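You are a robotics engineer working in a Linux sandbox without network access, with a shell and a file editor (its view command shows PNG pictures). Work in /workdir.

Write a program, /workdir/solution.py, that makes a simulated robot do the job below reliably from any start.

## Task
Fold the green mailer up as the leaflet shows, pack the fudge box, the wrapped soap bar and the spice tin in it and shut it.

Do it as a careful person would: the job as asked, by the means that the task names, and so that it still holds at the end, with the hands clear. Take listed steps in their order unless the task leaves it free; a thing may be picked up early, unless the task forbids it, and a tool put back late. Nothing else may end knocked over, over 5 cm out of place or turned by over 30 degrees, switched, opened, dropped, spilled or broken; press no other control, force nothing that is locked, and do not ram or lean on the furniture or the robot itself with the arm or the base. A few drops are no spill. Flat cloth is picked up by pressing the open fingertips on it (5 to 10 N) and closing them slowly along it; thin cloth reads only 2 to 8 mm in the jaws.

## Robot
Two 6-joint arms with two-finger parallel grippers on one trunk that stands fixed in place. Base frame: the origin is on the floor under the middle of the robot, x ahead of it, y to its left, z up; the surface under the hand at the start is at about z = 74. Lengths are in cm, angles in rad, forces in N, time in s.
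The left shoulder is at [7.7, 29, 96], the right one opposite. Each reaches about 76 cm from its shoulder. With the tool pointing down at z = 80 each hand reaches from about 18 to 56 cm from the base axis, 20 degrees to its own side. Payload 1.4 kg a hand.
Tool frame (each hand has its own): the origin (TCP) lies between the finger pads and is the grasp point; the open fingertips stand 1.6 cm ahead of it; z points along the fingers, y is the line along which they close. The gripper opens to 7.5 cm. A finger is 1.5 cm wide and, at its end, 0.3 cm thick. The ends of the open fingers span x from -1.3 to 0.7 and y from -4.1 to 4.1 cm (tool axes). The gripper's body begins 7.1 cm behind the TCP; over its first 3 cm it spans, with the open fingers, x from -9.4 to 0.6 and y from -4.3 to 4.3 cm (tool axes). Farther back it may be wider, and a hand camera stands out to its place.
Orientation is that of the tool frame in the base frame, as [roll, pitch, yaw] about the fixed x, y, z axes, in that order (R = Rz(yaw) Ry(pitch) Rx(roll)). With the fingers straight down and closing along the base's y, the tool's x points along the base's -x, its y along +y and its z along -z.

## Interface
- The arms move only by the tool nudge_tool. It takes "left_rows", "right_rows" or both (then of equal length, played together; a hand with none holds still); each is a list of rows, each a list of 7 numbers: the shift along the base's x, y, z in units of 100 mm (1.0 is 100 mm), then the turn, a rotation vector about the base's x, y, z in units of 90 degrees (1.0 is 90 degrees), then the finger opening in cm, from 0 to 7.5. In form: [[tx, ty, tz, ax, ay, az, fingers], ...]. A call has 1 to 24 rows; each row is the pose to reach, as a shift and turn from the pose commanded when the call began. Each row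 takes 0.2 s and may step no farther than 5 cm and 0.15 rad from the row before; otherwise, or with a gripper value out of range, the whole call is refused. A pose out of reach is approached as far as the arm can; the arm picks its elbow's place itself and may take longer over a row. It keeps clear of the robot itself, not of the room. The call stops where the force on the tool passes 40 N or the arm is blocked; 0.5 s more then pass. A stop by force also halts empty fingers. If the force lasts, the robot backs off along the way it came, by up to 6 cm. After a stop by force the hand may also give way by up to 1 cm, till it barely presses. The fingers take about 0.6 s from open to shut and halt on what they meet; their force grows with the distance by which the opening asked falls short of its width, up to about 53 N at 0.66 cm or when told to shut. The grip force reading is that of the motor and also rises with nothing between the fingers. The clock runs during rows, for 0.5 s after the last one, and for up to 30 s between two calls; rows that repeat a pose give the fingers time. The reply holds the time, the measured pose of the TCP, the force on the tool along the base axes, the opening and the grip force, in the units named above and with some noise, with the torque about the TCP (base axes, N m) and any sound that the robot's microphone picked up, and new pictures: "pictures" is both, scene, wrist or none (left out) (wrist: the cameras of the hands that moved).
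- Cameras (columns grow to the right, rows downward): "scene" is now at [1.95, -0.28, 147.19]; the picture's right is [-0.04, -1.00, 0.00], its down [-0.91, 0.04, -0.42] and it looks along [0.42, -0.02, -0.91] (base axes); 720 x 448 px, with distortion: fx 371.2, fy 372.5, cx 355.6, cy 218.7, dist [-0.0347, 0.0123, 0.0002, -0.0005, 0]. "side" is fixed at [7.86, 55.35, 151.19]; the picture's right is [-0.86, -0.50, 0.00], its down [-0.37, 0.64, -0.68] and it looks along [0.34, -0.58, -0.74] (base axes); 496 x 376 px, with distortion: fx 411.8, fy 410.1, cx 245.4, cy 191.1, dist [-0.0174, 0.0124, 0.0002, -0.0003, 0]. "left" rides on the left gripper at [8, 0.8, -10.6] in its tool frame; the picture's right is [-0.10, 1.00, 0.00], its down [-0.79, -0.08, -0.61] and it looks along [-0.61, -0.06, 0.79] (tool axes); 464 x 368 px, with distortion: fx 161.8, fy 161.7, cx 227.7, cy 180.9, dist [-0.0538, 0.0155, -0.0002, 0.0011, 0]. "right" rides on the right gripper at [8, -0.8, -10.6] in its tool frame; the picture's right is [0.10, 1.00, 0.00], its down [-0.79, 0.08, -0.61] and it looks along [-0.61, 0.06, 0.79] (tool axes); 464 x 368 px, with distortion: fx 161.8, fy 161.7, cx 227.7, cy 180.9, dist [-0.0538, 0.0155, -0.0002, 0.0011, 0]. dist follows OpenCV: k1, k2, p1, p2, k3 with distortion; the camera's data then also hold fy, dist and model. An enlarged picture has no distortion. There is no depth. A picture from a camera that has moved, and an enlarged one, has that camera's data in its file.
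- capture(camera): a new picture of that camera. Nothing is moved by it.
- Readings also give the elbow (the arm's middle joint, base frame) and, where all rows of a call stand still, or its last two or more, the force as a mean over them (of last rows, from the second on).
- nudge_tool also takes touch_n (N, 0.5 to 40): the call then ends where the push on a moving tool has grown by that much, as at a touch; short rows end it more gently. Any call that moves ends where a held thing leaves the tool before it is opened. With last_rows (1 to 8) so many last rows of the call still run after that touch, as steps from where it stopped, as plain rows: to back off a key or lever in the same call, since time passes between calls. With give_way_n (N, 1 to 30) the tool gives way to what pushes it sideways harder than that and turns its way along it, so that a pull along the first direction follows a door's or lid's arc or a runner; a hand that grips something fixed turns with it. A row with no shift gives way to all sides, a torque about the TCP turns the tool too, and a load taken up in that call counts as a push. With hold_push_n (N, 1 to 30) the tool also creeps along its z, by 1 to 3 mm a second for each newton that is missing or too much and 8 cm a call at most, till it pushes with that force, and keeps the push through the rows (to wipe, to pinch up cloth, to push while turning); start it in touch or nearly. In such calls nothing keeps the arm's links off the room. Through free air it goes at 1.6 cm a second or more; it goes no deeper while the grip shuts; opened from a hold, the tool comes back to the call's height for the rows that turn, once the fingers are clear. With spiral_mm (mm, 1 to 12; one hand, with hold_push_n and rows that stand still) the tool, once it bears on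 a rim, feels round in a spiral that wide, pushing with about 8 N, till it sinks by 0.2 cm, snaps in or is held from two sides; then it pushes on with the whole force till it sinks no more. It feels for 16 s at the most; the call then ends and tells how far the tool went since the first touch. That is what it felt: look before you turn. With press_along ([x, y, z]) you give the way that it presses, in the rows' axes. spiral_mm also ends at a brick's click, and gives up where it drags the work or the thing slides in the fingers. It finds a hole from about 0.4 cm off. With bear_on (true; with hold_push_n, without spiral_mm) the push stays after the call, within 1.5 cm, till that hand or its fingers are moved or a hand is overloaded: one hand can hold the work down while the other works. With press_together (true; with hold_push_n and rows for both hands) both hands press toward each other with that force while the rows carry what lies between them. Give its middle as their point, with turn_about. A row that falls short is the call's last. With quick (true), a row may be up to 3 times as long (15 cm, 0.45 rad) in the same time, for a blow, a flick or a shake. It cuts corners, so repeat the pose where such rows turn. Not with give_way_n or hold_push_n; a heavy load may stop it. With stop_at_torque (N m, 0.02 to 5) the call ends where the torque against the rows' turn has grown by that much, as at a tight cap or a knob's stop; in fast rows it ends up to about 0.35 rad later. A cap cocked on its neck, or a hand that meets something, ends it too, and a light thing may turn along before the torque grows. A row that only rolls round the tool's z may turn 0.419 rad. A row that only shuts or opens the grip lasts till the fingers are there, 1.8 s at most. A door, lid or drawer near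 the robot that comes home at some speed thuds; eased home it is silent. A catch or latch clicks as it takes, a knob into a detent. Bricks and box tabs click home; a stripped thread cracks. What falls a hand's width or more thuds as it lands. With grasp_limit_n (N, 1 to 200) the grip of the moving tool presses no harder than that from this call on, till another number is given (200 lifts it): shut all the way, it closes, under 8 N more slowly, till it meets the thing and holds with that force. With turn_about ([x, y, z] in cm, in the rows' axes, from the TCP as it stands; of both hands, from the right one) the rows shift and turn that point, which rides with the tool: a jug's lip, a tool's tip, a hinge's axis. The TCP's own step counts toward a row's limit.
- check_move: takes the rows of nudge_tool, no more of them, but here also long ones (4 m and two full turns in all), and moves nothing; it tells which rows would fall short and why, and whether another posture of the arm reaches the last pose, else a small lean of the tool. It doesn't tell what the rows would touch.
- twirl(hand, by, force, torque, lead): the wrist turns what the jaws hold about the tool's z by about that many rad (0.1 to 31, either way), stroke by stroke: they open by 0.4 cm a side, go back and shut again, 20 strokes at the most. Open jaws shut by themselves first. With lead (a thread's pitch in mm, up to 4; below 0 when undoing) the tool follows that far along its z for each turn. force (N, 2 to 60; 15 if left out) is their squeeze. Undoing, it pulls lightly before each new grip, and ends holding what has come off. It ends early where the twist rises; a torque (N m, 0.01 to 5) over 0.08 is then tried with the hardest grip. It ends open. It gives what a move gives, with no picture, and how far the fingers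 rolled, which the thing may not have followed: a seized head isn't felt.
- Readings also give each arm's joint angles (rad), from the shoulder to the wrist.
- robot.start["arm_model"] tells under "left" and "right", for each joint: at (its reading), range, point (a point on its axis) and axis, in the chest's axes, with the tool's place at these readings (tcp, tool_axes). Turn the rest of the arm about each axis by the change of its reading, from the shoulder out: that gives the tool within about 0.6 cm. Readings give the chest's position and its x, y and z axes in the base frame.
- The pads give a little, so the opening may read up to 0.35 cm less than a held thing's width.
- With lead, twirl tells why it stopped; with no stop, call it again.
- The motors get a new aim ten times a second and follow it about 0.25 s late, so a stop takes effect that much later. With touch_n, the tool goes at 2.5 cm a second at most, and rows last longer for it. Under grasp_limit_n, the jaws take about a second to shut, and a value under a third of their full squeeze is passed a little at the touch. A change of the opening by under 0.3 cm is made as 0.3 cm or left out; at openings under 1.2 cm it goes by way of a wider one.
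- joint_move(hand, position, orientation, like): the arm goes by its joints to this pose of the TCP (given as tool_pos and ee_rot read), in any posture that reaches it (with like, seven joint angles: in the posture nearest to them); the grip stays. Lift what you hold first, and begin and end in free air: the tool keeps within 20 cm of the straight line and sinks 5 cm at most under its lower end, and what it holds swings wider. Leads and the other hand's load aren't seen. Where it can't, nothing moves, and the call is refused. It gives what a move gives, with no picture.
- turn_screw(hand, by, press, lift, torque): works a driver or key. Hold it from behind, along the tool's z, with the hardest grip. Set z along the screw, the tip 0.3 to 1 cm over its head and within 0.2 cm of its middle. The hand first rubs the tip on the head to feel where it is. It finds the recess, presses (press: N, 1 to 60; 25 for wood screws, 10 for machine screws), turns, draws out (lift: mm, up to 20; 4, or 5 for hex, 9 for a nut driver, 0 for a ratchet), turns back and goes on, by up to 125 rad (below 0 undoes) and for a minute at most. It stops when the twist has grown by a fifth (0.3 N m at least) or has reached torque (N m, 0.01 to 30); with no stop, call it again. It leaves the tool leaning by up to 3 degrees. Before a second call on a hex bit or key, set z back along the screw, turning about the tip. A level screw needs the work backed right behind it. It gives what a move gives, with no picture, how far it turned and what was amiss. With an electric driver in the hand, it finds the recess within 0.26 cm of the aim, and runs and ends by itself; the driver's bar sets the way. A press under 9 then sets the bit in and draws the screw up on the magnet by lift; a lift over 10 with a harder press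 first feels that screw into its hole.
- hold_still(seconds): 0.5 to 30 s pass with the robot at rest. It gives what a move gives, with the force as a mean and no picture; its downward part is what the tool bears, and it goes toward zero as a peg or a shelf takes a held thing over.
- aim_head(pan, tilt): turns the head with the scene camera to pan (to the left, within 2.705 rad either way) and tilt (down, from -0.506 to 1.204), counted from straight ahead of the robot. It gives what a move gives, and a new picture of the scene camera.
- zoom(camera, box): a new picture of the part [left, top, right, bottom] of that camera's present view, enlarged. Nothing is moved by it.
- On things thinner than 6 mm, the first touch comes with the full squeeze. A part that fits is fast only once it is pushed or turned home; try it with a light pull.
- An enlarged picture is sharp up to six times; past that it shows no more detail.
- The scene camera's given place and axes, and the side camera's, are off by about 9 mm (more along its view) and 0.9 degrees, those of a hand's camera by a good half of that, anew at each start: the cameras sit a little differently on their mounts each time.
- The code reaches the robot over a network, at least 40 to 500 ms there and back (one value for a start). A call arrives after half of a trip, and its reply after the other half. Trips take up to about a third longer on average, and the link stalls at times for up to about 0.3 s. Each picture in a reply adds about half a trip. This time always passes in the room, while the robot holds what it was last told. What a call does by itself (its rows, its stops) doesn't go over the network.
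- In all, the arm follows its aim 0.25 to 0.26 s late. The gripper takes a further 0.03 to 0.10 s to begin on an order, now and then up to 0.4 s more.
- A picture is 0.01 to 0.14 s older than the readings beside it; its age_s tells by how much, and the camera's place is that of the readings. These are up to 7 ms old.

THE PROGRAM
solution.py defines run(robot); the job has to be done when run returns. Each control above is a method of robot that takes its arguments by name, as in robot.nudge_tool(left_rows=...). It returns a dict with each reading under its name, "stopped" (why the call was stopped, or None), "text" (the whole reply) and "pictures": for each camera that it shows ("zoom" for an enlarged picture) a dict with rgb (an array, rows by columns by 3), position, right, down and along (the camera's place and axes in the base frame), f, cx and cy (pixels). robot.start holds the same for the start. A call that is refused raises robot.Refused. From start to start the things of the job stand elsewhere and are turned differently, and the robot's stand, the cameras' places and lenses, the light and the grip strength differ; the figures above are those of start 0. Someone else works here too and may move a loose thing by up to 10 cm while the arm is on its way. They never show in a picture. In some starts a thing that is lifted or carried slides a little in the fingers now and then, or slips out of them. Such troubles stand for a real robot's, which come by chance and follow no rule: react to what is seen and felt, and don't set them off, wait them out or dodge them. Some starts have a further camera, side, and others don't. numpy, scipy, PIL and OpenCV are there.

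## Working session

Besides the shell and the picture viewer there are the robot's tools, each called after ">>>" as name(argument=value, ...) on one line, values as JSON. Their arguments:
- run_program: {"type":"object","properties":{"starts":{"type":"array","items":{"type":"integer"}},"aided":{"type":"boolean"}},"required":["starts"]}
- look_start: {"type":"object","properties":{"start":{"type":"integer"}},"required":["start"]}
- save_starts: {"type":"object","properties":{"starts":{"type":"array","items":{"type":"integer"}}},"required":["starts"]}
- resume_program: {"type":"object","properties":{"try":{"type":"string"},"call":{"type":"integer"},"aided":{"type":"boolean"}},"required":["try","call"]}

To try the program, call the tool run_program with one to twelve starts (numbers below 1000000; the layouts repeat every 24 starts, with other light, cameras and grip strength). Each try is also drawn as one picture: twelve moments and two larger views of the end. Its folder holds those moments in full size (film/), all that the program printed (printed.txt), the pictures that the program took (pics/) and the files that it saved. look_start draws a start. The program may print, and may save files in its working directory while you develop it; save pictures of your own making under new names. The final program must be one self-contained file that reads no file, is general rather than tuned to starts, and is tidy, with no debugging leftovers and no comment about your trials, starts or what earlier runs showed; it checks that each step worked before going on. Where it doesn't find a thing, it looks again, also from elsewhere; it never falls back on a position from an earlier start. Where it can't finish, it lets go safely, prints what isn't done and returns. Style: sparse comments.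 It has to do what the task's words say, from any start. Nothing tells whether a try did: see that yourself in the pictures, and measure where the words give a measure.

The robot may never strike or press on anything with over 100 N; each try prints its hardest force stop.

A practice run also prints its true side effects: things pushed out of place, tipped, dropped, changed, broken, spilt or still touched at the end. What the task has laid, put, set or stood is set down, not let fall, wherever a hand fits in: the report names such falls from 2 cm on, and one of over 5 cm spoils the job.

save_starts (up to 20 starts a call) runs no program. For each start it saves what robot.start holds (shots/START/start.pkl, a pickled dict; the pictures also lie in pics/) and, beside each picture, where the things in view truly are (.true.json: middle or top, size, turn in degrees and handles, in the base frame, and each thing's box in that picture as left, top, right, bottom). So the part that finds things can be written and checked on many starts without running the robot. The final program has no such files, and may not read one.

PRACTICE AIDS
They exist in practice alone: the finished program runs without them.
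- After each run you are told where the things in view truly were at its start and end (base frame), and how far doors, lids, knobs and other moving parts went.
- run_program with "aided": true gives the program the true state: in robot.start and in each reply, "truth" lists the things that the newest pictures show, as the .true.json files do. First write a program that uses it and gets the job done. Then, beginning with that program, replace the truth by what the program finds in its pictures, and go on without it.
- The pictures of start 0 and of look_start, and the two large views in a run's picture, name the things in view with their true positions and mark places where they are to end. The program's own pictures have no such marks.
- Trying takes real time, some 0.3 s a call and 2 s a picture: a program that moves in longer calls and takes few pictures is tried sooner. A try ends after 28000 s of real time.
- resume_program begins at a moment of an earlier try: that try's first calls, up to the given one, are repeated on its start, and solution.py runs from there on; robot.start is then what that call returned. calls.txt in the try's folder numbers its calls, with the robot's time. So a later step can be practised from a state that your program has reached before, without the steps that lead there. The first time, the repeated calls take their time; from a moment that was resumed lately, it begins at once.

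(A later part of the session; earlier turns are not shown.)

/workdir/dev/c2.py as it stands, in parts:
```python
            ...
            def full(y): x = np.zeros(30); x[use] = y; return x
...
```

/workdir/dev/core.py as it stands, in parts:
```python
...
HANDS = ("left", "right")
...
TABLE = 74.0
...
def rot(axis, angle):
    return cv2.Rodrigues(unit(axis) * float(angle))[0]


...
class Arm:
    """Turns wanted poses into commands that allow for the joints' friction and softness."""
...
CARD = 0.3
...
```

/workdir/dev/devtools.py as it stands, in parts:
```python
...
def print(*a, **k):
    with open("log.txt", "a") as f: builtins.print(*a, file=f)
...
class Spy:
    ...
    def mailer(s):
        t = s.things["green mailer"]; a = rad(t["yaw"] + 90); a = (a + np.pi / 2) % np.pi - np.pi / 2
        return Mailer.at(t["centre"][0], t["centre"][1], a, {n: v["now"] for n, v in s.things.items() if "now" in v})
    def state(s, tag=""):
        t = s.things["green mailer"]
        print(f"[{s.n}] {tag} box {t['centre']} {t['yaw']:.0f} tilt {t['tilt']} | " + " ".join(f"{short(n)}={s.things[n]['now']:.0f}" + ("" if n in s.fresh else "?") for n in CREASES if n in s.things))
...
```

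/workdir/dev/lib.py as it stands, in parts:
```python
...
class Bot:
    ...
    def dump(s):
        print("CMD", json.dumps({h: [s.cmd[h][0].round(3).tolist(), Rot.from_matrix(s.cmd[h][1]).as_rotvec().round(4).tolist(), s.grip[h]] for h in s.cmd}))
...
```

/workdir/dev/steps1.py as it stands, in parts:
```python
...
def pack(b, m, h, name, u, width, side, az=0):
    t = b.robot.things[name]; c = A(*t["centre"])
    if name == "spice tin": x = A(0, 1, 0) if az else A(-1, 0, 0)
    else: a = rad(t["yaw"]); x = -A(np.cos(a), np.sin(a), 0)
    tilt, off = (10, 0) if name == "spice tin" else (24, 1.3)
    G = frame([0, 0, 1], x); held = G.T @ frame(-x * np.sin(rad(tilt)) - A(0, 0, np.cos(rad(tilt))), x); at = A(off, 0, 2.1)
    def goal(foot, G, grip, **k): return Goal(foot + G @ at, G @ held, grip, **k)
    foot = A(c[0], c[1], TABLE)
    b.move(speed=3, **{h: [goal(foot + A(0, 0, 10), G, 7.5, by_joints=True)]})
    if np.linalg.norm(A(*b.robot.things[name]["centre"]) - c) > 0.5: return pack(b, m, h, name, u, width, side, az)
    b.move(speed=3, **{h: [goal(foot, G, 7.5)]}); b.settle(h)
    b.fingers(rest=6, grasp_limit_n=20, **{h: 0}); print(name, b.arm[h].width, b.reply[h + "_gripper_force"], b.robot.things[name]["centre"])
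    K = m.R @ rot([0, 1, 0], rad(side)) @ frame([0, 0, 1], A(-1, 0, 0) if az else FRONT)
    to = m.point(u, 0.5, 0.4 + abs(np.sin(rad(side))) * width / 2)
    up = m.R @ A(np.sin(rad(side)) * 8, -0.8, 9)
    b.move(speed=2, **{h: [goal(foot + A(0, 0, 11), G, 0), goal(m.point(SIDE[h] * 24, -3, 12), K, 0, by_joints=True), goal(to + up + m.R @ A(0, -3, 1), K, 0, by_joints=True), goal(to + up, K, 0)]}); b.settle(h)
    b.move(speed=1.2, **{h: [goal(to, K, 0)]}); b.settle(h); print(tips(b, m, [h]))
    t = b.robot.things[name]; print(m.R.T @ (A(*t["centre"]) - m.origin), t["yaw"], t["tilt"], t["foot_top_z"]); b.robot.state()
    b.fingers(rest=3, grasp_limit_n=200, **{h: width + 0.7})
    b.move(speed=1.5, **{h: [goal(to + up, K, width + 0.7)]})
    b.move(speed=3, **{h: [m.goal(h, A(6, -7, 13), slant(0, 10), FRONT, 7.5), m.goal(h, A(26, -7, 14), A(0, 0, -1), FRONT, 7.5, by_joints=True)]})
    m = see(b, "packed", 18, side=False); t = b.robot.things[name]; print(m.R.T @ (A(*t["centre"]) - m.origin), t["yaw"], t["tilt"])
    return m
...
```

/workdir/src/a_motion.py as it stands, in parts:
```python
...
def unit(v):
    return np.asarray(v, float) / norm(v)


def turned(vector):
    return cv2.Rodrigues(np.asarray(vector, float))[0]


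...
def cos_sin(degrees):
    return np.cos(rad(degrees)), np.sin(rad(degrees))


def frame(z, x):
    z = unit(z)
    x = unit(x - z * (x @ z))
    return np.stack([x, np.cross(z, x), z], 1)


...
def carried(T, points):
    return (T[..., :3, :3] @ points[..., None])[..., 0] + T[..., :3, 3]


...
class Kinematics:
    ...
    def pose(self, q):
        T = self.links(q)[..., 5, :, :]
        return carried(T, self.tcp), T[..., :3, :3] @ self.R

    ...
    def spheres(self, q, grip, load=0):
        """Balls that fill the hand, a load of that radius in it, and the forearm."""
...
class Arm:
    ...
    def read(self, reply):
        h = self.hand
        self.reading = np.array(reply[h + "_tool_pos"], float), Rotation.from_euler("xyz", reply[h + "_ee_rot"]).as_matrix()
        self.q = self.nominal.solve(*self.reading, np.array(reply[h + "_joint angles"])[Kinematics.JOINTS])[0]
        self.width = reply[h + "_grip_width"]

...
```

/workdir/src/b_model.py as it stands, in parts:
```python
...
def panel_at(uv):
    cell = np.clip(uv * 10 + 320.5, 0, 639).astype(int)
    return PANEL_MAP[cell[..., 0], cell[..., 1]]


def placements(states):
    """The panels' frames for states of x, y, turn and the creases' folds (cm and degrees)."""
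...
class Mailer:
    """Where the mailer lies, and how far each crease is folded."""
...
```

```bash
cd /workdir && cat > src/c_vision.py <<'E'
# ---------------------------------------------------------------- pictures

def edge_samples(step=0.7):
    """Points along the panels' outlines: the panel, the place, the direction, and the free room beyond."""
    rings = list(enumerate(OUTLINES))
    rings += [(0, vec(u, v) + vec((-0.22, 1), (0.22, 1), (0.22, -1), (-0.22, -1))) for u in (-9.17, 9.17) for v in (-2.95, 2.95)]
    found = []
    for panel, ring in rings:
        for a, b in zip(ring, np.roll(ring, -1, 0)):
            along, count = unit(b - a), max(1, round(norm(b - a) / step))
            for point in a + (b - a) * (np.arange(count)[:, None] + 0.5) / count:
                beyond = panel_at(point + vec(along[1], -along[0]) * vec(0.15, 0.5, 0.9)[:, None])
                kind = "cut" if beyond[0] in (-1, panel) else "crease"
                found.append((panel, [*point, 0], [*along, 0], "rim" if (beyond < 0).all() else kind))
    return map(np.array, zip(*found))


EDGE_PANEL, EDGE_POINT, EDGE_ALONG, EDGE_KIND = edge_samples()


def nudged(pose, change):
    return pose[0] + pose[1] @ change[:3], pose[1] @ turned(change[3:])


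class View:
    def __init__(self, picture, pose, balls=((), ())):
        self.pose, self.dist = pose, picture.get("dist")
        self.focus, self.centre = vec(picture["f"], picture.get("fy", picture["f"])), vec(picture["cx"], picture["cy"])
        self.image = cv2.GaussianBlur(picture["rgb"].astype(np.float32), (0, 0), 0.8)
        self.size = np.array(self.image.shape[1::-1])
        self.hidden = np.zeros(self.image.shape[:2], np.uint8)
        for centre, radius in zip(*balls):
            self.hide(centre, radius)

    def hide(self, centre, radius):
        toward = centre - self.pose[0]
        if toward @ self.pose[1][:, 2] > radius:
            ring = frame(toward, self.pose[1][:, 0])[:, :2] @ np.array(cos_sin(np.arange(0, 360, 30)))
            cv2.fillPoly(self.hidden, [self.pixels(centre + ring.T * radius).astype(np.int32)], 1)

    def pixels(self, points, pose=None):
        p, R = pose or self.pose
        seen = (points - p) @ R
        x, y = (seen[..., i] / np.maximum(seen[..., 2], 0.5) for i in (0, 1))
        if self.dist is not None:
            k1, k2, p1, p2 = self.dist[:4]
            r = np.minimum(x * x + y * y, 4)
            gain = 1 + k1 * r + k2 * r * r
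            x, y = x * gain + 2 * p1 * x * y + p2 * (r + 2 * x * x), y * gain + 2 * p2 * x * y + p1 * (r + 2 * y * y)
        return np.stack([x, y], -1) * self.focus + self.centre

    def sample(self, image, pixels):
        return cv2.remap(image, pixels.astype(np.float32), None, cv2.INTER_LINEAR, borderMode=cv2.BORDER_REPLICATE)

    def shows(self, pixels):
        cell = np.clip(pixels + 0.5, 0, self.size - 1).astype(int)
        return ((pixels > 3) & (pixels < self.size - 4)).all(-1) & (self.hidden[cell[..., 1], cell[..., 0]] == 0)

    def from_above(self, grid, height):
        """The logarithms of the colours at a grid of places at that height, and where they are in view."""
        pixels = self.pixels(np.dstack([grid, np.full(grid.shape[:2], TABLE + height)]))
        return np.log(self.sample(self.image, pixels) + 4), self.shows(pixels)

    def rim(self, points, along, pose, reach):
        """Where green gives way to another colour near these points of an outline."""
        at = self.pixels(points, pose)
        way = self.pixels(points + 0.05 * along, pose) - at
        way /= norm(way, axis=1, keepdims=True) + 1e-9
        out, steps = way[:, ::-1] * (-1, 1), np.arange(-reach - 2, reach + 2.1, 0.5)
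        line = at[:, None] + out[:, None] * steps[:, None]
        colour = sum(self.sample(self.image, line + way[:, None] * k) for k in (-1, 0, 1)) / 3 + 3
        excess, green = colour[..., 1] - colour[..., 0], np.log(colour[..., 1] / colour[..., 0])
        fall = excess[:, 2:-4] - excess[:, 4:-2]
        score = fall * (green[:, :-6] > 0.2) * (green[:, 6:] < 0.15) * np.exp(-(steps[3:-3] / reach) ** 2)
        i, k = np.arange(len(at)), np.clip(score.argmax(1), 1, score.shape[1] - 2)
        before, peak, after = (fall[i, k + j] for j in (-1, 0, 1))
        offset = steps[k + 3] + 0.5 * np.clip(0.5 * (before - after) / np.minimum(before - 2 * peak + after, -1e-3), -1, 1)
        found = at + out * offset[:, None]
        return (score[i, k] > 2) & self.shows(found) & ((points - pose[0]) @ pose[1][:, 2] > 3), found, out

    def resect(self, blank, pose, reaches, doubt):
        """The camera's pose as the flat blank's outline tells it, and the weight that this has."""
        points = blank.point(EDGE_POINT[EDGE_KIND == "rim"] + Z * CARD)
        along, change = EDGE_ALONG[EDGE_KIND == "rim"] @ blank.R.T, np.zeros(6)
        for reach in reaches:
            good, found, out = self.rim(points, along, nudged(pose, change), reach)

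            def misses(c):
                return np.r_[((self.pixels(points[good], nudged(pose, c)) - found[good]) * out[good]).sum(1), 0.3 * c / doubt]

            fit = least_squares(misses, change, loss="cauchy", f_scale=max(0.5, reach / 5), x_scale=doubt, max_nfev=12)
            change = fit.x
        if (np.abs(fit.fun) < 0.5).sum() < max(60, 0.7 * good.sum()):
            return None
        spread = np.linalg.inv(fit.jac.T @ fit.jac) * 0.5 ** 2 + np.diag(np.repeat([0.06, 0.002], 3) ** 2)
        return nudged(pose, change), np.linalg.cholesky(np.linalg.inv(spread)).T


CELL = 0.25
GRID = np.moveaxis(np.mgrid[10:90:CELL, -62:62:CELL], 0, -1)


def silhouette(view, mailer):
    """What the mailer covers of the table's grid, as this view sees it."""
    cover, eye = np.zeros(GRID.shape[:2], np.uint8), view.pose[0]
    for T, outline in zip(placements(mailer.state), OUTLINES):
        corners = carried(T, np.c_[outline, np.zeros(len(outline))]) - eye
        ground = (eye + corners * (TABLE + CARD - eye[2]) / corners[:, 2:])[:, :2]
        cv2.fillPoly(cover, [np.round((ground - GRID[0, 0])[:, ::-1] / CELL * 8).astype(np.int32)], 1, shift=3)
    return cover


def locate(view, mailer, turns):
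    """Shifts and turns the mailer to where its silhouette covers the green best."""
    colour, shown = view.from_above(GRID, CARD)
    green = (np.clip((colour[..., 1] - colour[..., 0] - 0.17) * 10, -1, 1) * shown).astype(np.float32)[::2, ::2]
    best = (-np.inf, mailer)
    for turn in turns:
        trial = mailer.at(42, 0, mailer.turn + turn)
        cover = silhouette(view, trial)[::2, ::2].astype(np.float32)
        kernel = (1.5 * cover - 0.5 * cv2.dilate(cover, np.ones((7, 7))))[:140, 54:194]
        match = cv2.filter2D(green, -1, kernel, anchor=(70, 64), borderType=cv2.BORDER_CONSTANT)
        i, j = np.unravel_index(match.argmax(), match.shape)
        best = max(best, (match[i, j] / cover.sum(), trial.at(*GRID[2 * i, 2 * j], trial.turn)), key=lambda b: b[0])
    return best


def table_edge(view, mailer):
    """How far ahead the bare top begins."""
    colour, shown = view.from_above(GRID, 0)
    warm = colour[..., 0] - colour[..., 2]
    bare = shown & (np.abs(GRID[..., 1]) < 42) & (cv2.dilate(silhouette(view, mailer), np.ones((9, 9))) == 0)
    wood = np.median(warm[bare & (np.abs(GRID[..., 0] - mailer.x + 2) < 6)])
    share = ((warm > 0.68 * wood) & bare).sum(1) / np.maximum(bare.sum(1), 1)
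    rise = np.convolve(share, np.repeat([1, -1], 12), "same")
    return GRID[np.argmax(rise * (GRID[:, 0, 0] > 13) * (GRID[:, 0, 0] < mailer.x)), 0, 0] + 0.5


def clutter(view, mailer, goods):
    """Points that fill what stands about: the leaflet, known by its green drawings, and large yellowish things."""
    colour, shown = view.from_above(GRID, 0)
    red, blue = (cv2.blur(colour[..., i] - colour[..., 1], (5, 5)) for i in (0, 2))
    rest = shown & (GRID[..., 0] > mailer.x - 8) & (cv2.dilate(silhouette(view, mailer), np.ones((13, 13))) == 0)
    for good in goods:
        rest &= norm(GRID - good.centre[:2], axis=-1) > 6.5
    yellow = -blue - red - np.median((-blue - red)[rest & (np.abs(GRID[..., 1]) < 30)])
    points = [np.zeros((0, 3))]
    for mask, close, least, grow, height in ((red < -0.2, 41, 10, 3, 26), (yellow > 0.12, 13, 60, 0.5, 9)):
        mask = cv2.morphologyEx((mask & rest).astype(np.uint8), cv2.MORPH_OPEN, np.ones((5, 5)))
        count, labels = cv2.connectedComponents(cv2.morphologyEx(mask, cv2.MORPH_CLOSE, np.ones((close, close))))
        for part in (labels == i for i in range(1, count)):
            if (part & (mask > 0)).sum() * CELL ** 2 > least:
                hull = cv2.fillConvexPoly(np.zeros_like(mask), cv2.convexHull(cv2.findNonZero(part.astype(np.uint8))), 1)
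                foot = GRID[::4, ::4][ndimage.distance_transform_edt(hull == 0)[::4, ::4] * CELL <= grow]
                points += [np.c_[foot, np.full(len(foot), TABLE + z)] for z in range(height + 1)]
    return np.concatenate(points)


# ---------------------------------------------------------------- the goods

SIZES = {"fudge box": (7.5, 4.5, 2), "soap bar": (7, 4.5, 2), "spice tin": (5, 5, 2)}


class Good:
    """A good that lies with its length turned from the base's x by `turn` degrees."""

    def __init__(self, name, centre, turn, size=None):
        self.name, self.centre, self.turn, self.size = name, np.asarray(centre, float), turn, vec(*(size or SIZES[name]))
        self.round = name == "spice tin"

    def ring(self, level, count=32):
        """Points round the top (level 1) or the foot (level -1)."""
        if self.round:
            flat = np.array(cos_sin(np.arange(count) * 360 / count)).T
        else:
            flat = np.array([ramp(np.arange(count) * 4 / count, range(5), c) for c in ((1, -1, -1, 1, 1), (1, 1, -1, -1, 1))]).T
        return self.centre + (np.c_[flat, np.full(count, level)] * self.size / 2) @ rot(Z, self.turn).T

    def surface(self):
        top = self.ring(1)
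        return np.concatenate([self.ring(-1), self.ring(0)] + [top + (top.mean(0) - top) * s for s in (0, 0.4, 0.8)])


def likeness(name, colour):
    r, g, b = np.moveaxis(colour, -1, 0)
    if name == "spice tin":
        return np.clip((r - g) - 0.8 * (g - b), -0.2, 0.7) * 1.5
    if name == "fudge box":
        return np.clip(np.minimum(r - g + 0.15, g - b), 0, 0.9) * 2
    return 0.6 * b - 0.6 * np.abs(r - b) - np.abs(r - g)


def find_good(view, name, allowed, floor=0.0):
    """The place that stands out most on all sides in the good's colour, refined on its edges; None if there is none."""
    colour, shown = view.from_above(GRID, floor + 1)
    like, best = likeness(name, colour).astype(np.float32), (0.13, None)
    allowed = allowed & (cv2.erode(shown.astype(np.uint8), np.ones((13, 13))) > 0)
    half, cells = vec(*SIZES[name][:2]) / 2, np.moveaxis(np.mgrid[-28:29, -28:29], 0, -1) * CELL
    for turn in (0,) if name == "spice tin" else range(0, 180, 10):
        local = cells @ rot(Z, turn)[:2, :2]
        out = norm(local, axis=-1) - half[0] if name == "spice tin" else (np.abs(local) - half).max(-1)
        facing = (np.abs(local) - half).argmax(-1)
        parts = [[band & (facing == axis) & (way * local[..., axis] > 0) for band in ((out < -0.1) & (out > -1.3), (out > 0.5) & (out < 1.6))]
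                 for axis in (0, 1) for way in (-1, 1)]
        contrast = np.sort([cv2.filter2D(like, -1, (inner / inner.sum() - outer / outer.sum()).astype(np.float32)) for inner, outer in parts], 0)
        score = (0.6 * contrast[0] + 0.4 * contrast[1]) * allowed
        cell = np.unravel_index(score.argmax(), score.shape)
        best = max(best, (score[cell], (*GRID[cell], turn)), key=lambda b: b[0])
    if best[1] is None:
        return None
    logs = np.log(view.image + 6)
    slope = [cv2.Sobel(logs, cv2.CV_32F, *order) for order in ((1, 0), (0, 1))]

    def sharpness(x, y, turn):
        good, total = Good(name, (x, y, TABLE + floor + 1), turn), 0
        for level, weight in ((1, 1), (-1, 0.5)):
            ring = good.ring(level, 48)
            way, middle = np.roll(ring, -1, 0) - ring, (np.roll(ring, -1, 0) + ring) / 2
            seen = (level > 0) | ((np.cross(way, Z) * (view.pose[0] - middle)).sum(1) > 0)
            at = view.pixels(middle[seen])
            way = view.pixels((middle + 0.1 * way)[seen]) - at
            across = view.sample(slope[0], at[None])[0] * way[:, 1:] - view.sample(slope[1], at[None])[0] * way[:, :1]
            total += weight * np.sqrt(norm(across, axis=1) / norm(way, axis=1)).sum()
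        return total

    place = vec(*best[1])
    for step, count in ((0.2, 3), (0.07, 1), (0.03, 1)):
        moves = np.mgrid[-count:count + 1, -count:count + 1, -1:2].reshape(3, -1).T * vec(1, 1, 0 if name == "spice tin" else 20) * step
        place = max(place + np.unique(moves, axis=0), key=lambda p: sharpness(*p))
    good = Good(name, (*place[:2], TABLE + floor + 1), place[2])
    good.contrast = best[0]
    return good


E
cat > dev/t7.py <<'E'
import pickle, time, json, glob, sys
exec(''.join(open(f'/workdir/src/{f}.py').read() for f in ('a_motion', 'b_model', 'c_vision')))
np.set_printoptions(precision=2, suppress=True, linewidth=200)
def pose_of(p): return np.array(p["position"], float), Rotation.from_matrix(np.stack([p["right"], p["down"], p["along"]], 1)).as_matrix()
TN = {"fudge box": "fudge box", "soap bar": "wrapped soap bar", "spice tin": "spice tin"}
ims = []
for n in map(int, sys.argv[1:]):
    S = pickle.load(open(f'shots/{n}/start.pkl', 'rb')); pic = S["pictures"]["scene"]; T = {}
    for f in sorted(glob.glob(f'shots/{n}/pics/*.true.json')):
        d = json.load(open(f)); d = d if isinstance(d, list) else d.get('things', d)
        for t in d: T.setdefault(t['name'], t)
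    B = [Arm(h, S) for h in HANDS]; B = [a.kin.spheres(a.q, a.width) for a in B]
    v = View(pic, pose_of(pic), (np.concatenate([b[0] for b in B]), np.concatenate([b[1] for b in B]) * 1.2 + 0.5))
    t0 = time.time(); sc, m = locate(v, Mailer([40, 0, 0]), range(-180, 180, 6)); t = T["green mailer"]
    true = Mailer([*t["centre"][:2], t["yaw"] + 90]); r = v.resect(m, v.pose, (12, 6, 3, 3), vec(1, 1, 1, .016, .016, .016))
    s = f"{n:2d} {sc:.2f} {m.state[:3] - true.state[:3]}"
    if r: v.pose = r[0]
    else: s += " NORESECT"
    edge = table_edge(v, m); s += f" edge {edge:.1f} ({m.x - edge:.1f})"; G = []
    for name in SIZES:
        g = find_good(v, name, (GRID[..., 0] > edge) & (GRID[..., 0] < 62) & (np.abs(GRID[..., 1]) < 56)); tt = T[TN[name]]
        c = m.point(true.local(vec(*tt["centre"]))); vis = v.shows(v.pixels(Good(name, c, tt["yaw"]).ring(1))).mean()
        s += f" | {name[:2]} v{vis:.1f} " + (f"{g.contrast:.2f} {norm(g.centre - c):.2f} {(g.turn - tt['yaw'] - m.turn + true.turn + 90) % 180 - 90 if not g.round else 0:.0f}" if g else "none")
        if g: G.append(g)
    C = clutter(v, m, G); print(s, f"{time.time() - t0:.1f}s")
    im = np.exp(v.from_above(GRID, 0)[0]).clip(0, 255).astype(np.uint8)
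    for P, col in [(C[C[:, 2] == TABLE], (255, 0, 255)), (C[C[:, 2] == TABLE + 20], (0, 0, 255))] + [(g.ring(1), (0, 255, 255)) for g in G] + [(np.c_[np.full(60, edge), np.arange(-30, 30)], (255, 255, 0))]:
        ij = np.round((P[:, :2] - GRID[0, 0]) / CELL).astype(int).clip(0, np.array(GRID.shape[:2]) - 1); im[ij[:, 0], ij[:, 1]] = col
    ims.append(im[::-1, ::-1])
ims += [ims[0] * 0] * (-len(ims) % 4)
cv2.imwrite('pics/m.png', np.vstack([np.hstack(ims[i:i + 4]) for i in range(0, min(16, len(ims)), 4)])[..., ::-1])
E
python3 dev/t7.py $(seq 0 23)
```

```text
 0 0.73 [ 0.9 -0.5  1. ] edge 20.8 (14.8) | fu v1.0 0.60 0.27 -1 | so v0.7 0.56 1.05 54 | sp v0.5 none 1.9s
 1 0.88 [-0.1  0.1 -1. ] edge 19.2 (9.8) | fu v1.0 0.68 0.26 -5 | so v0.0 0.20 46.94 43 | sp v0.3 none 2.0s
 2 0.64 [-0.6  1.4 -4. ] edge 22.0 (16.0) | fu v1.0 0.42 0.17 0 | so v1.0 1.05 0.11 -1 | sp v0.7 0.60 0.27 0 1.9s
 3 0.72 [ 1.3 -1.7 -1. ] edge 23.8 (20.8) | fu v1.0 0.18 57.98 88 | so v0.4 0.49 13.62 -25 | sp v0.0 none 1.9s
 4 0.79 [0.6 0.1 0. ] edge 20.5 (19.0) | fu v1.0 0.29 0.24 -0 | so v0.6 0.56 0.62 0 | sp v0.0 none 1.9s
 5 0.97 [ 0.6 -0.1 -1. ] edge 28.0 (19.0) | fu v1.0 0.21 0.04 -3 | so v1.0 0.92 0.09 1 | sp v1.0 0.99 0.09 0 1.9s
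 6 0.55 [ 1.1  0.5 -2. ] edge 21.8 (7.2) | fu v1.0 0.42 0.27 0 | so v1.0 0.96 0.31 0 | sp v1.0 1.00 0.31 0 2.0s
 7 0.65 [ 0.8 -0.2 -1. ] edge 23.8 (13.8) | fu v0.6 0.22 14.01 79 | so v0.0 none | sp v0.7 0.80 0.15 0 2.0s
 8 0.60 [-0.2  1.5 -4. ] edge 27.2 (18.2) | fu v0.3 0.22 25.06 13 | so v0.0 0.32 73.42 -11 | sp v0.0 none 2.1s
 9 1.00 [-1.4 -2.2 -2. ] edge 26.0 (18.0) | fu v0.2 0.15 45.98 52 | so v0.0 0.18 12.00 -66 | sp v1.0 1.03 0.22 0 2.1s
10 0.48 [ 0.7 -0.3  2. ] edge 20.8 (15.8) | fu v1.0 0.37 0.43 2 | so v0.8 0.88 0.29 0 | sp v1.0 0.92 0.17 0 2.1s
11 0.97 [2.4 0.3 0. ] edge 25.2 (21.2) | fu v0.0 none | so v0.0 none | sp v0.0 none 1.8s
12 0.60 [-0.7  2.5  1. ] edge 27.0 (18.0) | fu v0.8 0.31 0.15 -4 | so v0.0 none | sp v0.8 0.99 0.18 0 2.0s
13 0.78 [-1.3  0.6  2. ] edge 17.0 (14.5) | fu v0.7 0.17 2.75 -37 | so v0.3 0.32 5.87 34 | sp v0.7 0.98 0.50 0 2.2s
14 0.62 [ 0.8 -0.7  0. ] edge 20.8 (10.2) | fu v1.0 0.36 0.19 0 | so v0.4 none | sp v0.4 none 2.2s
15 0.70 [-1.  -0.9  2. ] edge 26.5 (20.0) | fu v0.5 0.30 1.84 -82 | so v0.0 none | sp v0.0 none 2.0s
16 0.73 [-0.7  1.7 -1. ] edge 27.0 (18.0) | fu v0.5 0.13 17.60 -70 | so v0.0 0.16 81.21 -40 | sp v1.0 0.77 0.03 0 2.1s
17 0.52 [ 1.1  0.9 -2. ] edge 21.2 (8.8) | fu v1.0 0.32 0.13 -1 | so v0.9 0.84 0.10 0 | sp v1.0 0.92 0.27 0 1.9s
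18 0.95 [-1.8  0.5 -1. ] edge 21.2 (16.8) | fu v1.0 0.29 47.63 14 | so v0.5 0.38 2.59 -32 | sp v1.0 1.02 0.06 0 2.0s
19 0.62 [-1.  1.  1.] edge 18.2 (13.8) | fu v1.0 0.62 0.06 0 | so v0.3 0.24 68.45 -25 | sp v1.0 0.89 0.08 0 1.9s
20 0.47 [0.4 0.4 1. ] edge 22.8 (19.2) | fu v1.0 0.21 44.05 57 | so v1.0 0.82 0.10 -1 | sp v0.3 none 1.9s
21 0.60 [ 1.2  0.1 -2. ] edge 24.0 (18.5) | fu v0.3 0.23 51.12 19 | so v0.1 0.25 93.37 -40 | sp v1.0 0.98 0.19 0 1.8s
22 0.71 [ 2.5  2.1 -2. ] edge 30.0 (18.0) | fu v0.3 0.24 11.13 -85 | so v0.0 none | sp v0.0 none 1.7s
23 0.49 [-0.6  0.7 -1. ] edge 19.5 (14.0) | fu v1.0 0.54 0.13 -0 | so v0.8 0.37 92.48 -3 | sp v1.0 1.02 0.12 0 1.8s
```

View /workdir/pics/m.png

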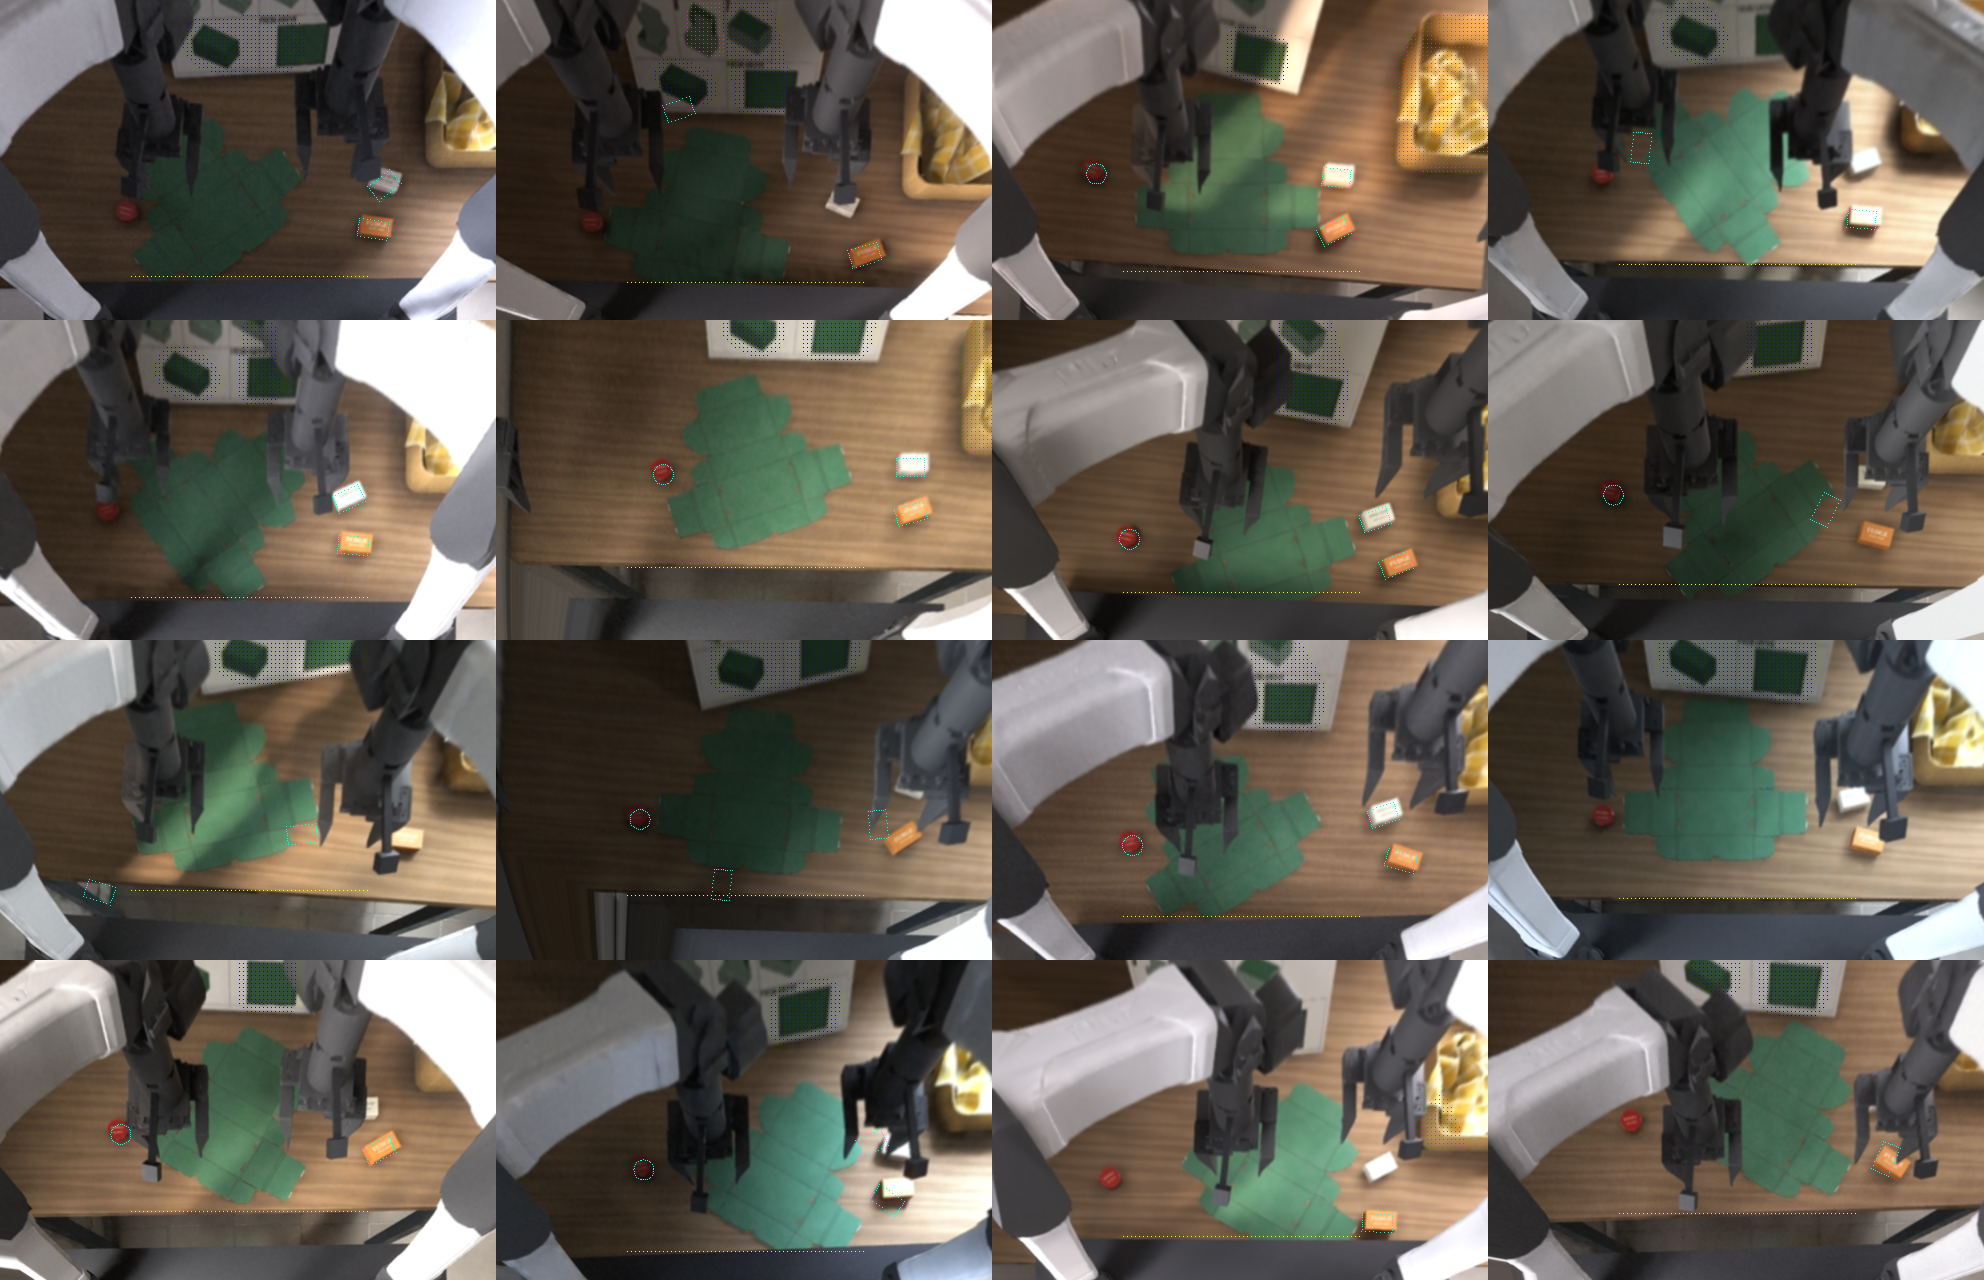

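>>> save_starts(starts=[100,101,102,103,104,105,106,107,108,109,110,111,112,113,114,115,116,117,118,119])

```text
shots/100: start.pkl, pics/000_scene.true.json, pics/000_right.true.json, pics/000_left.true.json, pics/000_side.true.json
shots/101: start.pkl, pics/000_scene.true.json, pics/000_right.true.json, pics/000_left.true.json, pics/000_side.true.json
shots/102: start.pkl, pics/000_scene.true.json, pics/000_right.true.json, pics/000_left.true.json, pics/000_side.true.json
shots/103: start.pkl, pics/000_scene.true.json, pics/000_right.true.json, pics/000_left.true.json, pics/000_side.true.json
shots/104: start.pkl, pics/000_scene.true.json, pics/000_right.true.json, pics/000_left.true.json, pics/000_side.true.json
shots/105: start.pkl, pics/000_scene.true.json, pics/000_right.true.json, pics/000_left.true.json, pics/000_side.true.json
shots/106: start.pkl, pics/000_scene.true.json, pics/000_right.true.json, pics/000_left.true.json, pics/000_side.true.json
shots/107: start.pkl, pics/000_scene.true.json, pics/000_right.true.json, pics/000_left.true.json, pics/000_side.true.json
shots/108: start.pkl, pics/000_scene.true.json, pics/000_right.true.json, pics/000_left.true.json, pics/000_side.true.json
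shots/109: start.pkl, pics/000_scene.true.json, pics/000_right.true.json, pics/000_left.true.json, pics/000_side.true.json
shots/110: start.pkl, pics/000_scene.true.json, pics/000_right.true.json, pics/000_left.true.json, pics/000_side.true.json
shots/111: start.pkl, pics/000_scene.true.json, pics/000_right.true.json, pics/000_left.true.json, pics/000_side.true.json
shots/112: start.pkl, pics/000_scene.true.json, pics/000_right.true.json, pics/000_left.true.json, pics/000_side.true.json
shots/113: start.pkl, pics/000_scene.true.json, pics/000_right.true.json, pics/000_left.true.json, pics/000_side.true.json
shots/114: start.pkl, pics/000_scene.true.json, pics/000_right.true.json, pics/000_left.true.json, pics/000_side.true.json
shots/115: start.pkl, pics/000_scene.true.json, pics/000_right.true.json, pics/000_left.true.json, pics/000_side.true.json
shots/116: start.pkl, pics/000_scene.true.json, pics/000_right.true.json, pics/000_left.true.json, pics/000_side.true.json
shots/117: start.pkl, pics/000_scene.true.json, pics/000_right.true.json, pics/000_left.true.json, pics/000_side.true.json
shots/118: start.pkl, pics/000_scene.true.json, pics/000_right.true.json, pics/000_left.true.json, pics/000_side.true.json
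shots/119: start.pkl, pics/000_scene.true.json, pics/000_right.true.json, pics/000_left.true.json, pics/000_side.true.json
```

```bash
cd /workdir && cat > dev/t8.py <<'E'
import pickle, time, json, glob, sys
exec(''.join(open(f'/workdir/src/{f}.py').read() for f in ('a_motion', 'b_model', 'c_vision')))
np.set_printoptions(precision=2, suppress=True, linewidth=200)
def pose_of(p): return np.array(p["position"], float), Rotation.from_matrix(np.stack([p["right"], p["down"], p["along"]], 1)).as_matrix()
TN = {"fudge box": "fudge box", "soap bar": "wrapped soap bar", "spice tin": "spice tin"}
crops = {k: [] for k in TN}; data = []
for n in list(range(24)) + list(range(100, 120)):
    S = pickle.load(open(f'shots/{n}/start.pkl', 'rb')); pic = S["pictures"]["scene"]; T = {}
    for f in sorted(glob.glob(f'shots/{n}/pics/*.true.json')):
        d = json.load(open(f)); d = d if isinstance(d, list) else d.get('things', d)
        for t in d: T.setdefault(t['name'], t)
    B = [Arm(h, S) for h in HANDS]; B = [a.kin.spheres(a.q, a.width) for a in B]
    v = View(pic, pose_of(pic), (np.concatenate([b[0] for b in B]), np.concatenate([b[1] for b in B]) * 1.1 + 0.3))
    sc, m = locate(v, Mailer([40, 0, 0]), range(-66, 66, 6)); t = T["green mailer"]
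    true = Mailer([*t["centre"][:2], t["yaw"] + 90]); r = v.resect(m, v.pose, (12, 6, 3, 3), vec(1, 1, 1, .016, .016, .016))
    if r: v.pose = r[0]
    G = {}
    for name in SIZES:
        if TN[name] not in T: continue
        tt = T[TN[name]]; c = m.point(true.local(vec(*tt["centre"]))); g = G[name] = Good(name, c, tt["yaw"] + m.turn - true.turn)
        if v.shows(v.pixels(g.ring(1))).mean() < 0.8: continue
        grid = np.moveaxis(np.mgrid[-7:7:.15, -7:7:.15], 0, -1) + c[:2]
        crops[name].append(np.exp(v.from_above(grid, 2)[0]).clip(0, 255).astype(np.uint8)[::-1, ::-1].copy())
        cv2.putText(crops[name][-1], str(n), (2, 10), 0, 0.35, (0, 255, 255))
        top = g.ring(1); inner = np.concatenate([top + (top.mean(0) - top) * s for s in (0.25, 0.5)]); outer = np.concatenate([top - (top.mean(0) - top) * s for s in (0.8, 1.1)])
        a, b = (np.median(v.sample(v.image, v.pixels(P)[None])[0], 0) for P in (inner, outer))
        if name == "fudge box": print(n, a.round(), b.round(), np.log((a + 4) / (b + 4)), end=" |" if len(crops[name]) % 2 else "\n")
    data.append((n, v, m, G))
pickle.dump(data, open('pics/t8.pkl', 'wb'))
rows = []
for k, c in crops.items():
    c = c + [c[0] * 0] * (-len(c) % 16); rows += [np.hstack(c[i:i + 16]) for i in range(0, len(c), 16)]
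cv2.imwrite('pics/m.png', np.vstack(rows)[..., ::-1])
E
python3 dev/t8.py
```

```text
0 [165. 106.  63.] [84. 66. 53.] [0.65 0.45 0.15] |1 [164.  93.  42.] [95. 70. 53.] [ 0.53  0.27 -0.21]
2 [244. 154.  89.] [136. 109.  82.] [0.57 0.34 0.08] |3 [249. 253. 237.] [237. 206. 167.] [0.05 0.2  0.34]
4 [250. 192. 116.] [181. 146. 115.] [0.32 0.27 0.01] |5 [250. 184. 113.] [172. 137. 100.] [0.37 0.29 0.12]
6 [223. 143.  79.] [127.  96.  69.] [0.55 0.39 0.13] |10 [240. 161.  99.] [148. 116.  90.] [0.47 0.32 0.09]
12 [250. 171.  95.] [167. 130.  94.] [0.4  0.26 0.01] |14 [251. 185. 120.] [187. 150. 117.] [0.29 0.21 0.03]
17 [252. 200. 129.] [185. 149. 121.] [0.31 0.29 0.07] |18 [226. 185. 138.] [140. 111.  82.] [0.47 0.5  0.5 ]
19 [230. 140.  71.] [164. 120.  88.] [ 0.33  0.15 -0.2 ] |20 [253. 239. 181.] [199. 165. 129.] [0.24 0.36 0.33]
23 [191. 117.  53.] [106.  82.  60.] [ 0.57  0.34 -0.12] |102 [252. 209. 147.] [183. 141. 102.] [0.31 0.38 0.35]
103 [252. 211. 147.] [203. 160. 129.] [0.21 0.27 0.12] |104 [232. 162.  97.] [139. 112.  82.] [0.5  0.36 0.15]
105 [253. 231. 182.] [201. 167. 141.] [0.23 0.32 0.24] |107 [227. 144.  81.] [147. 113.  85.] [ 0.42  0.24 -0.05]
109 [251. 207. 149.] [181. 138. 105.] [0.32 0.39 0.35] |110 [254. 227. 166.] [229. 184. 146.] [0.1  0.21 0.13]
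111 [250. 194. 120.] [192. 147. 107.] [0.26 0.27 0.11] |113 [192. 115.  54.] [112.  83.  57.] [ 0.52  0.31 -0.06]
114 [238. 164.  99.] [158. 125.  93.] [0.41 0.26 0.06] |115 [245. 181. 113.] [176. 145. 115.] [ 0.33  0.21 -0.02]
116 [249. 207. 152.] [173. 138. 105.] [0.36 0.4  0.35] |118 [241. 160.  91.] [153. 118.  88.] [0.45 0.3  0.03]
119 [251. 211. 140.] [189. 153. 112.] [0.28 0.32 0.21] |
```

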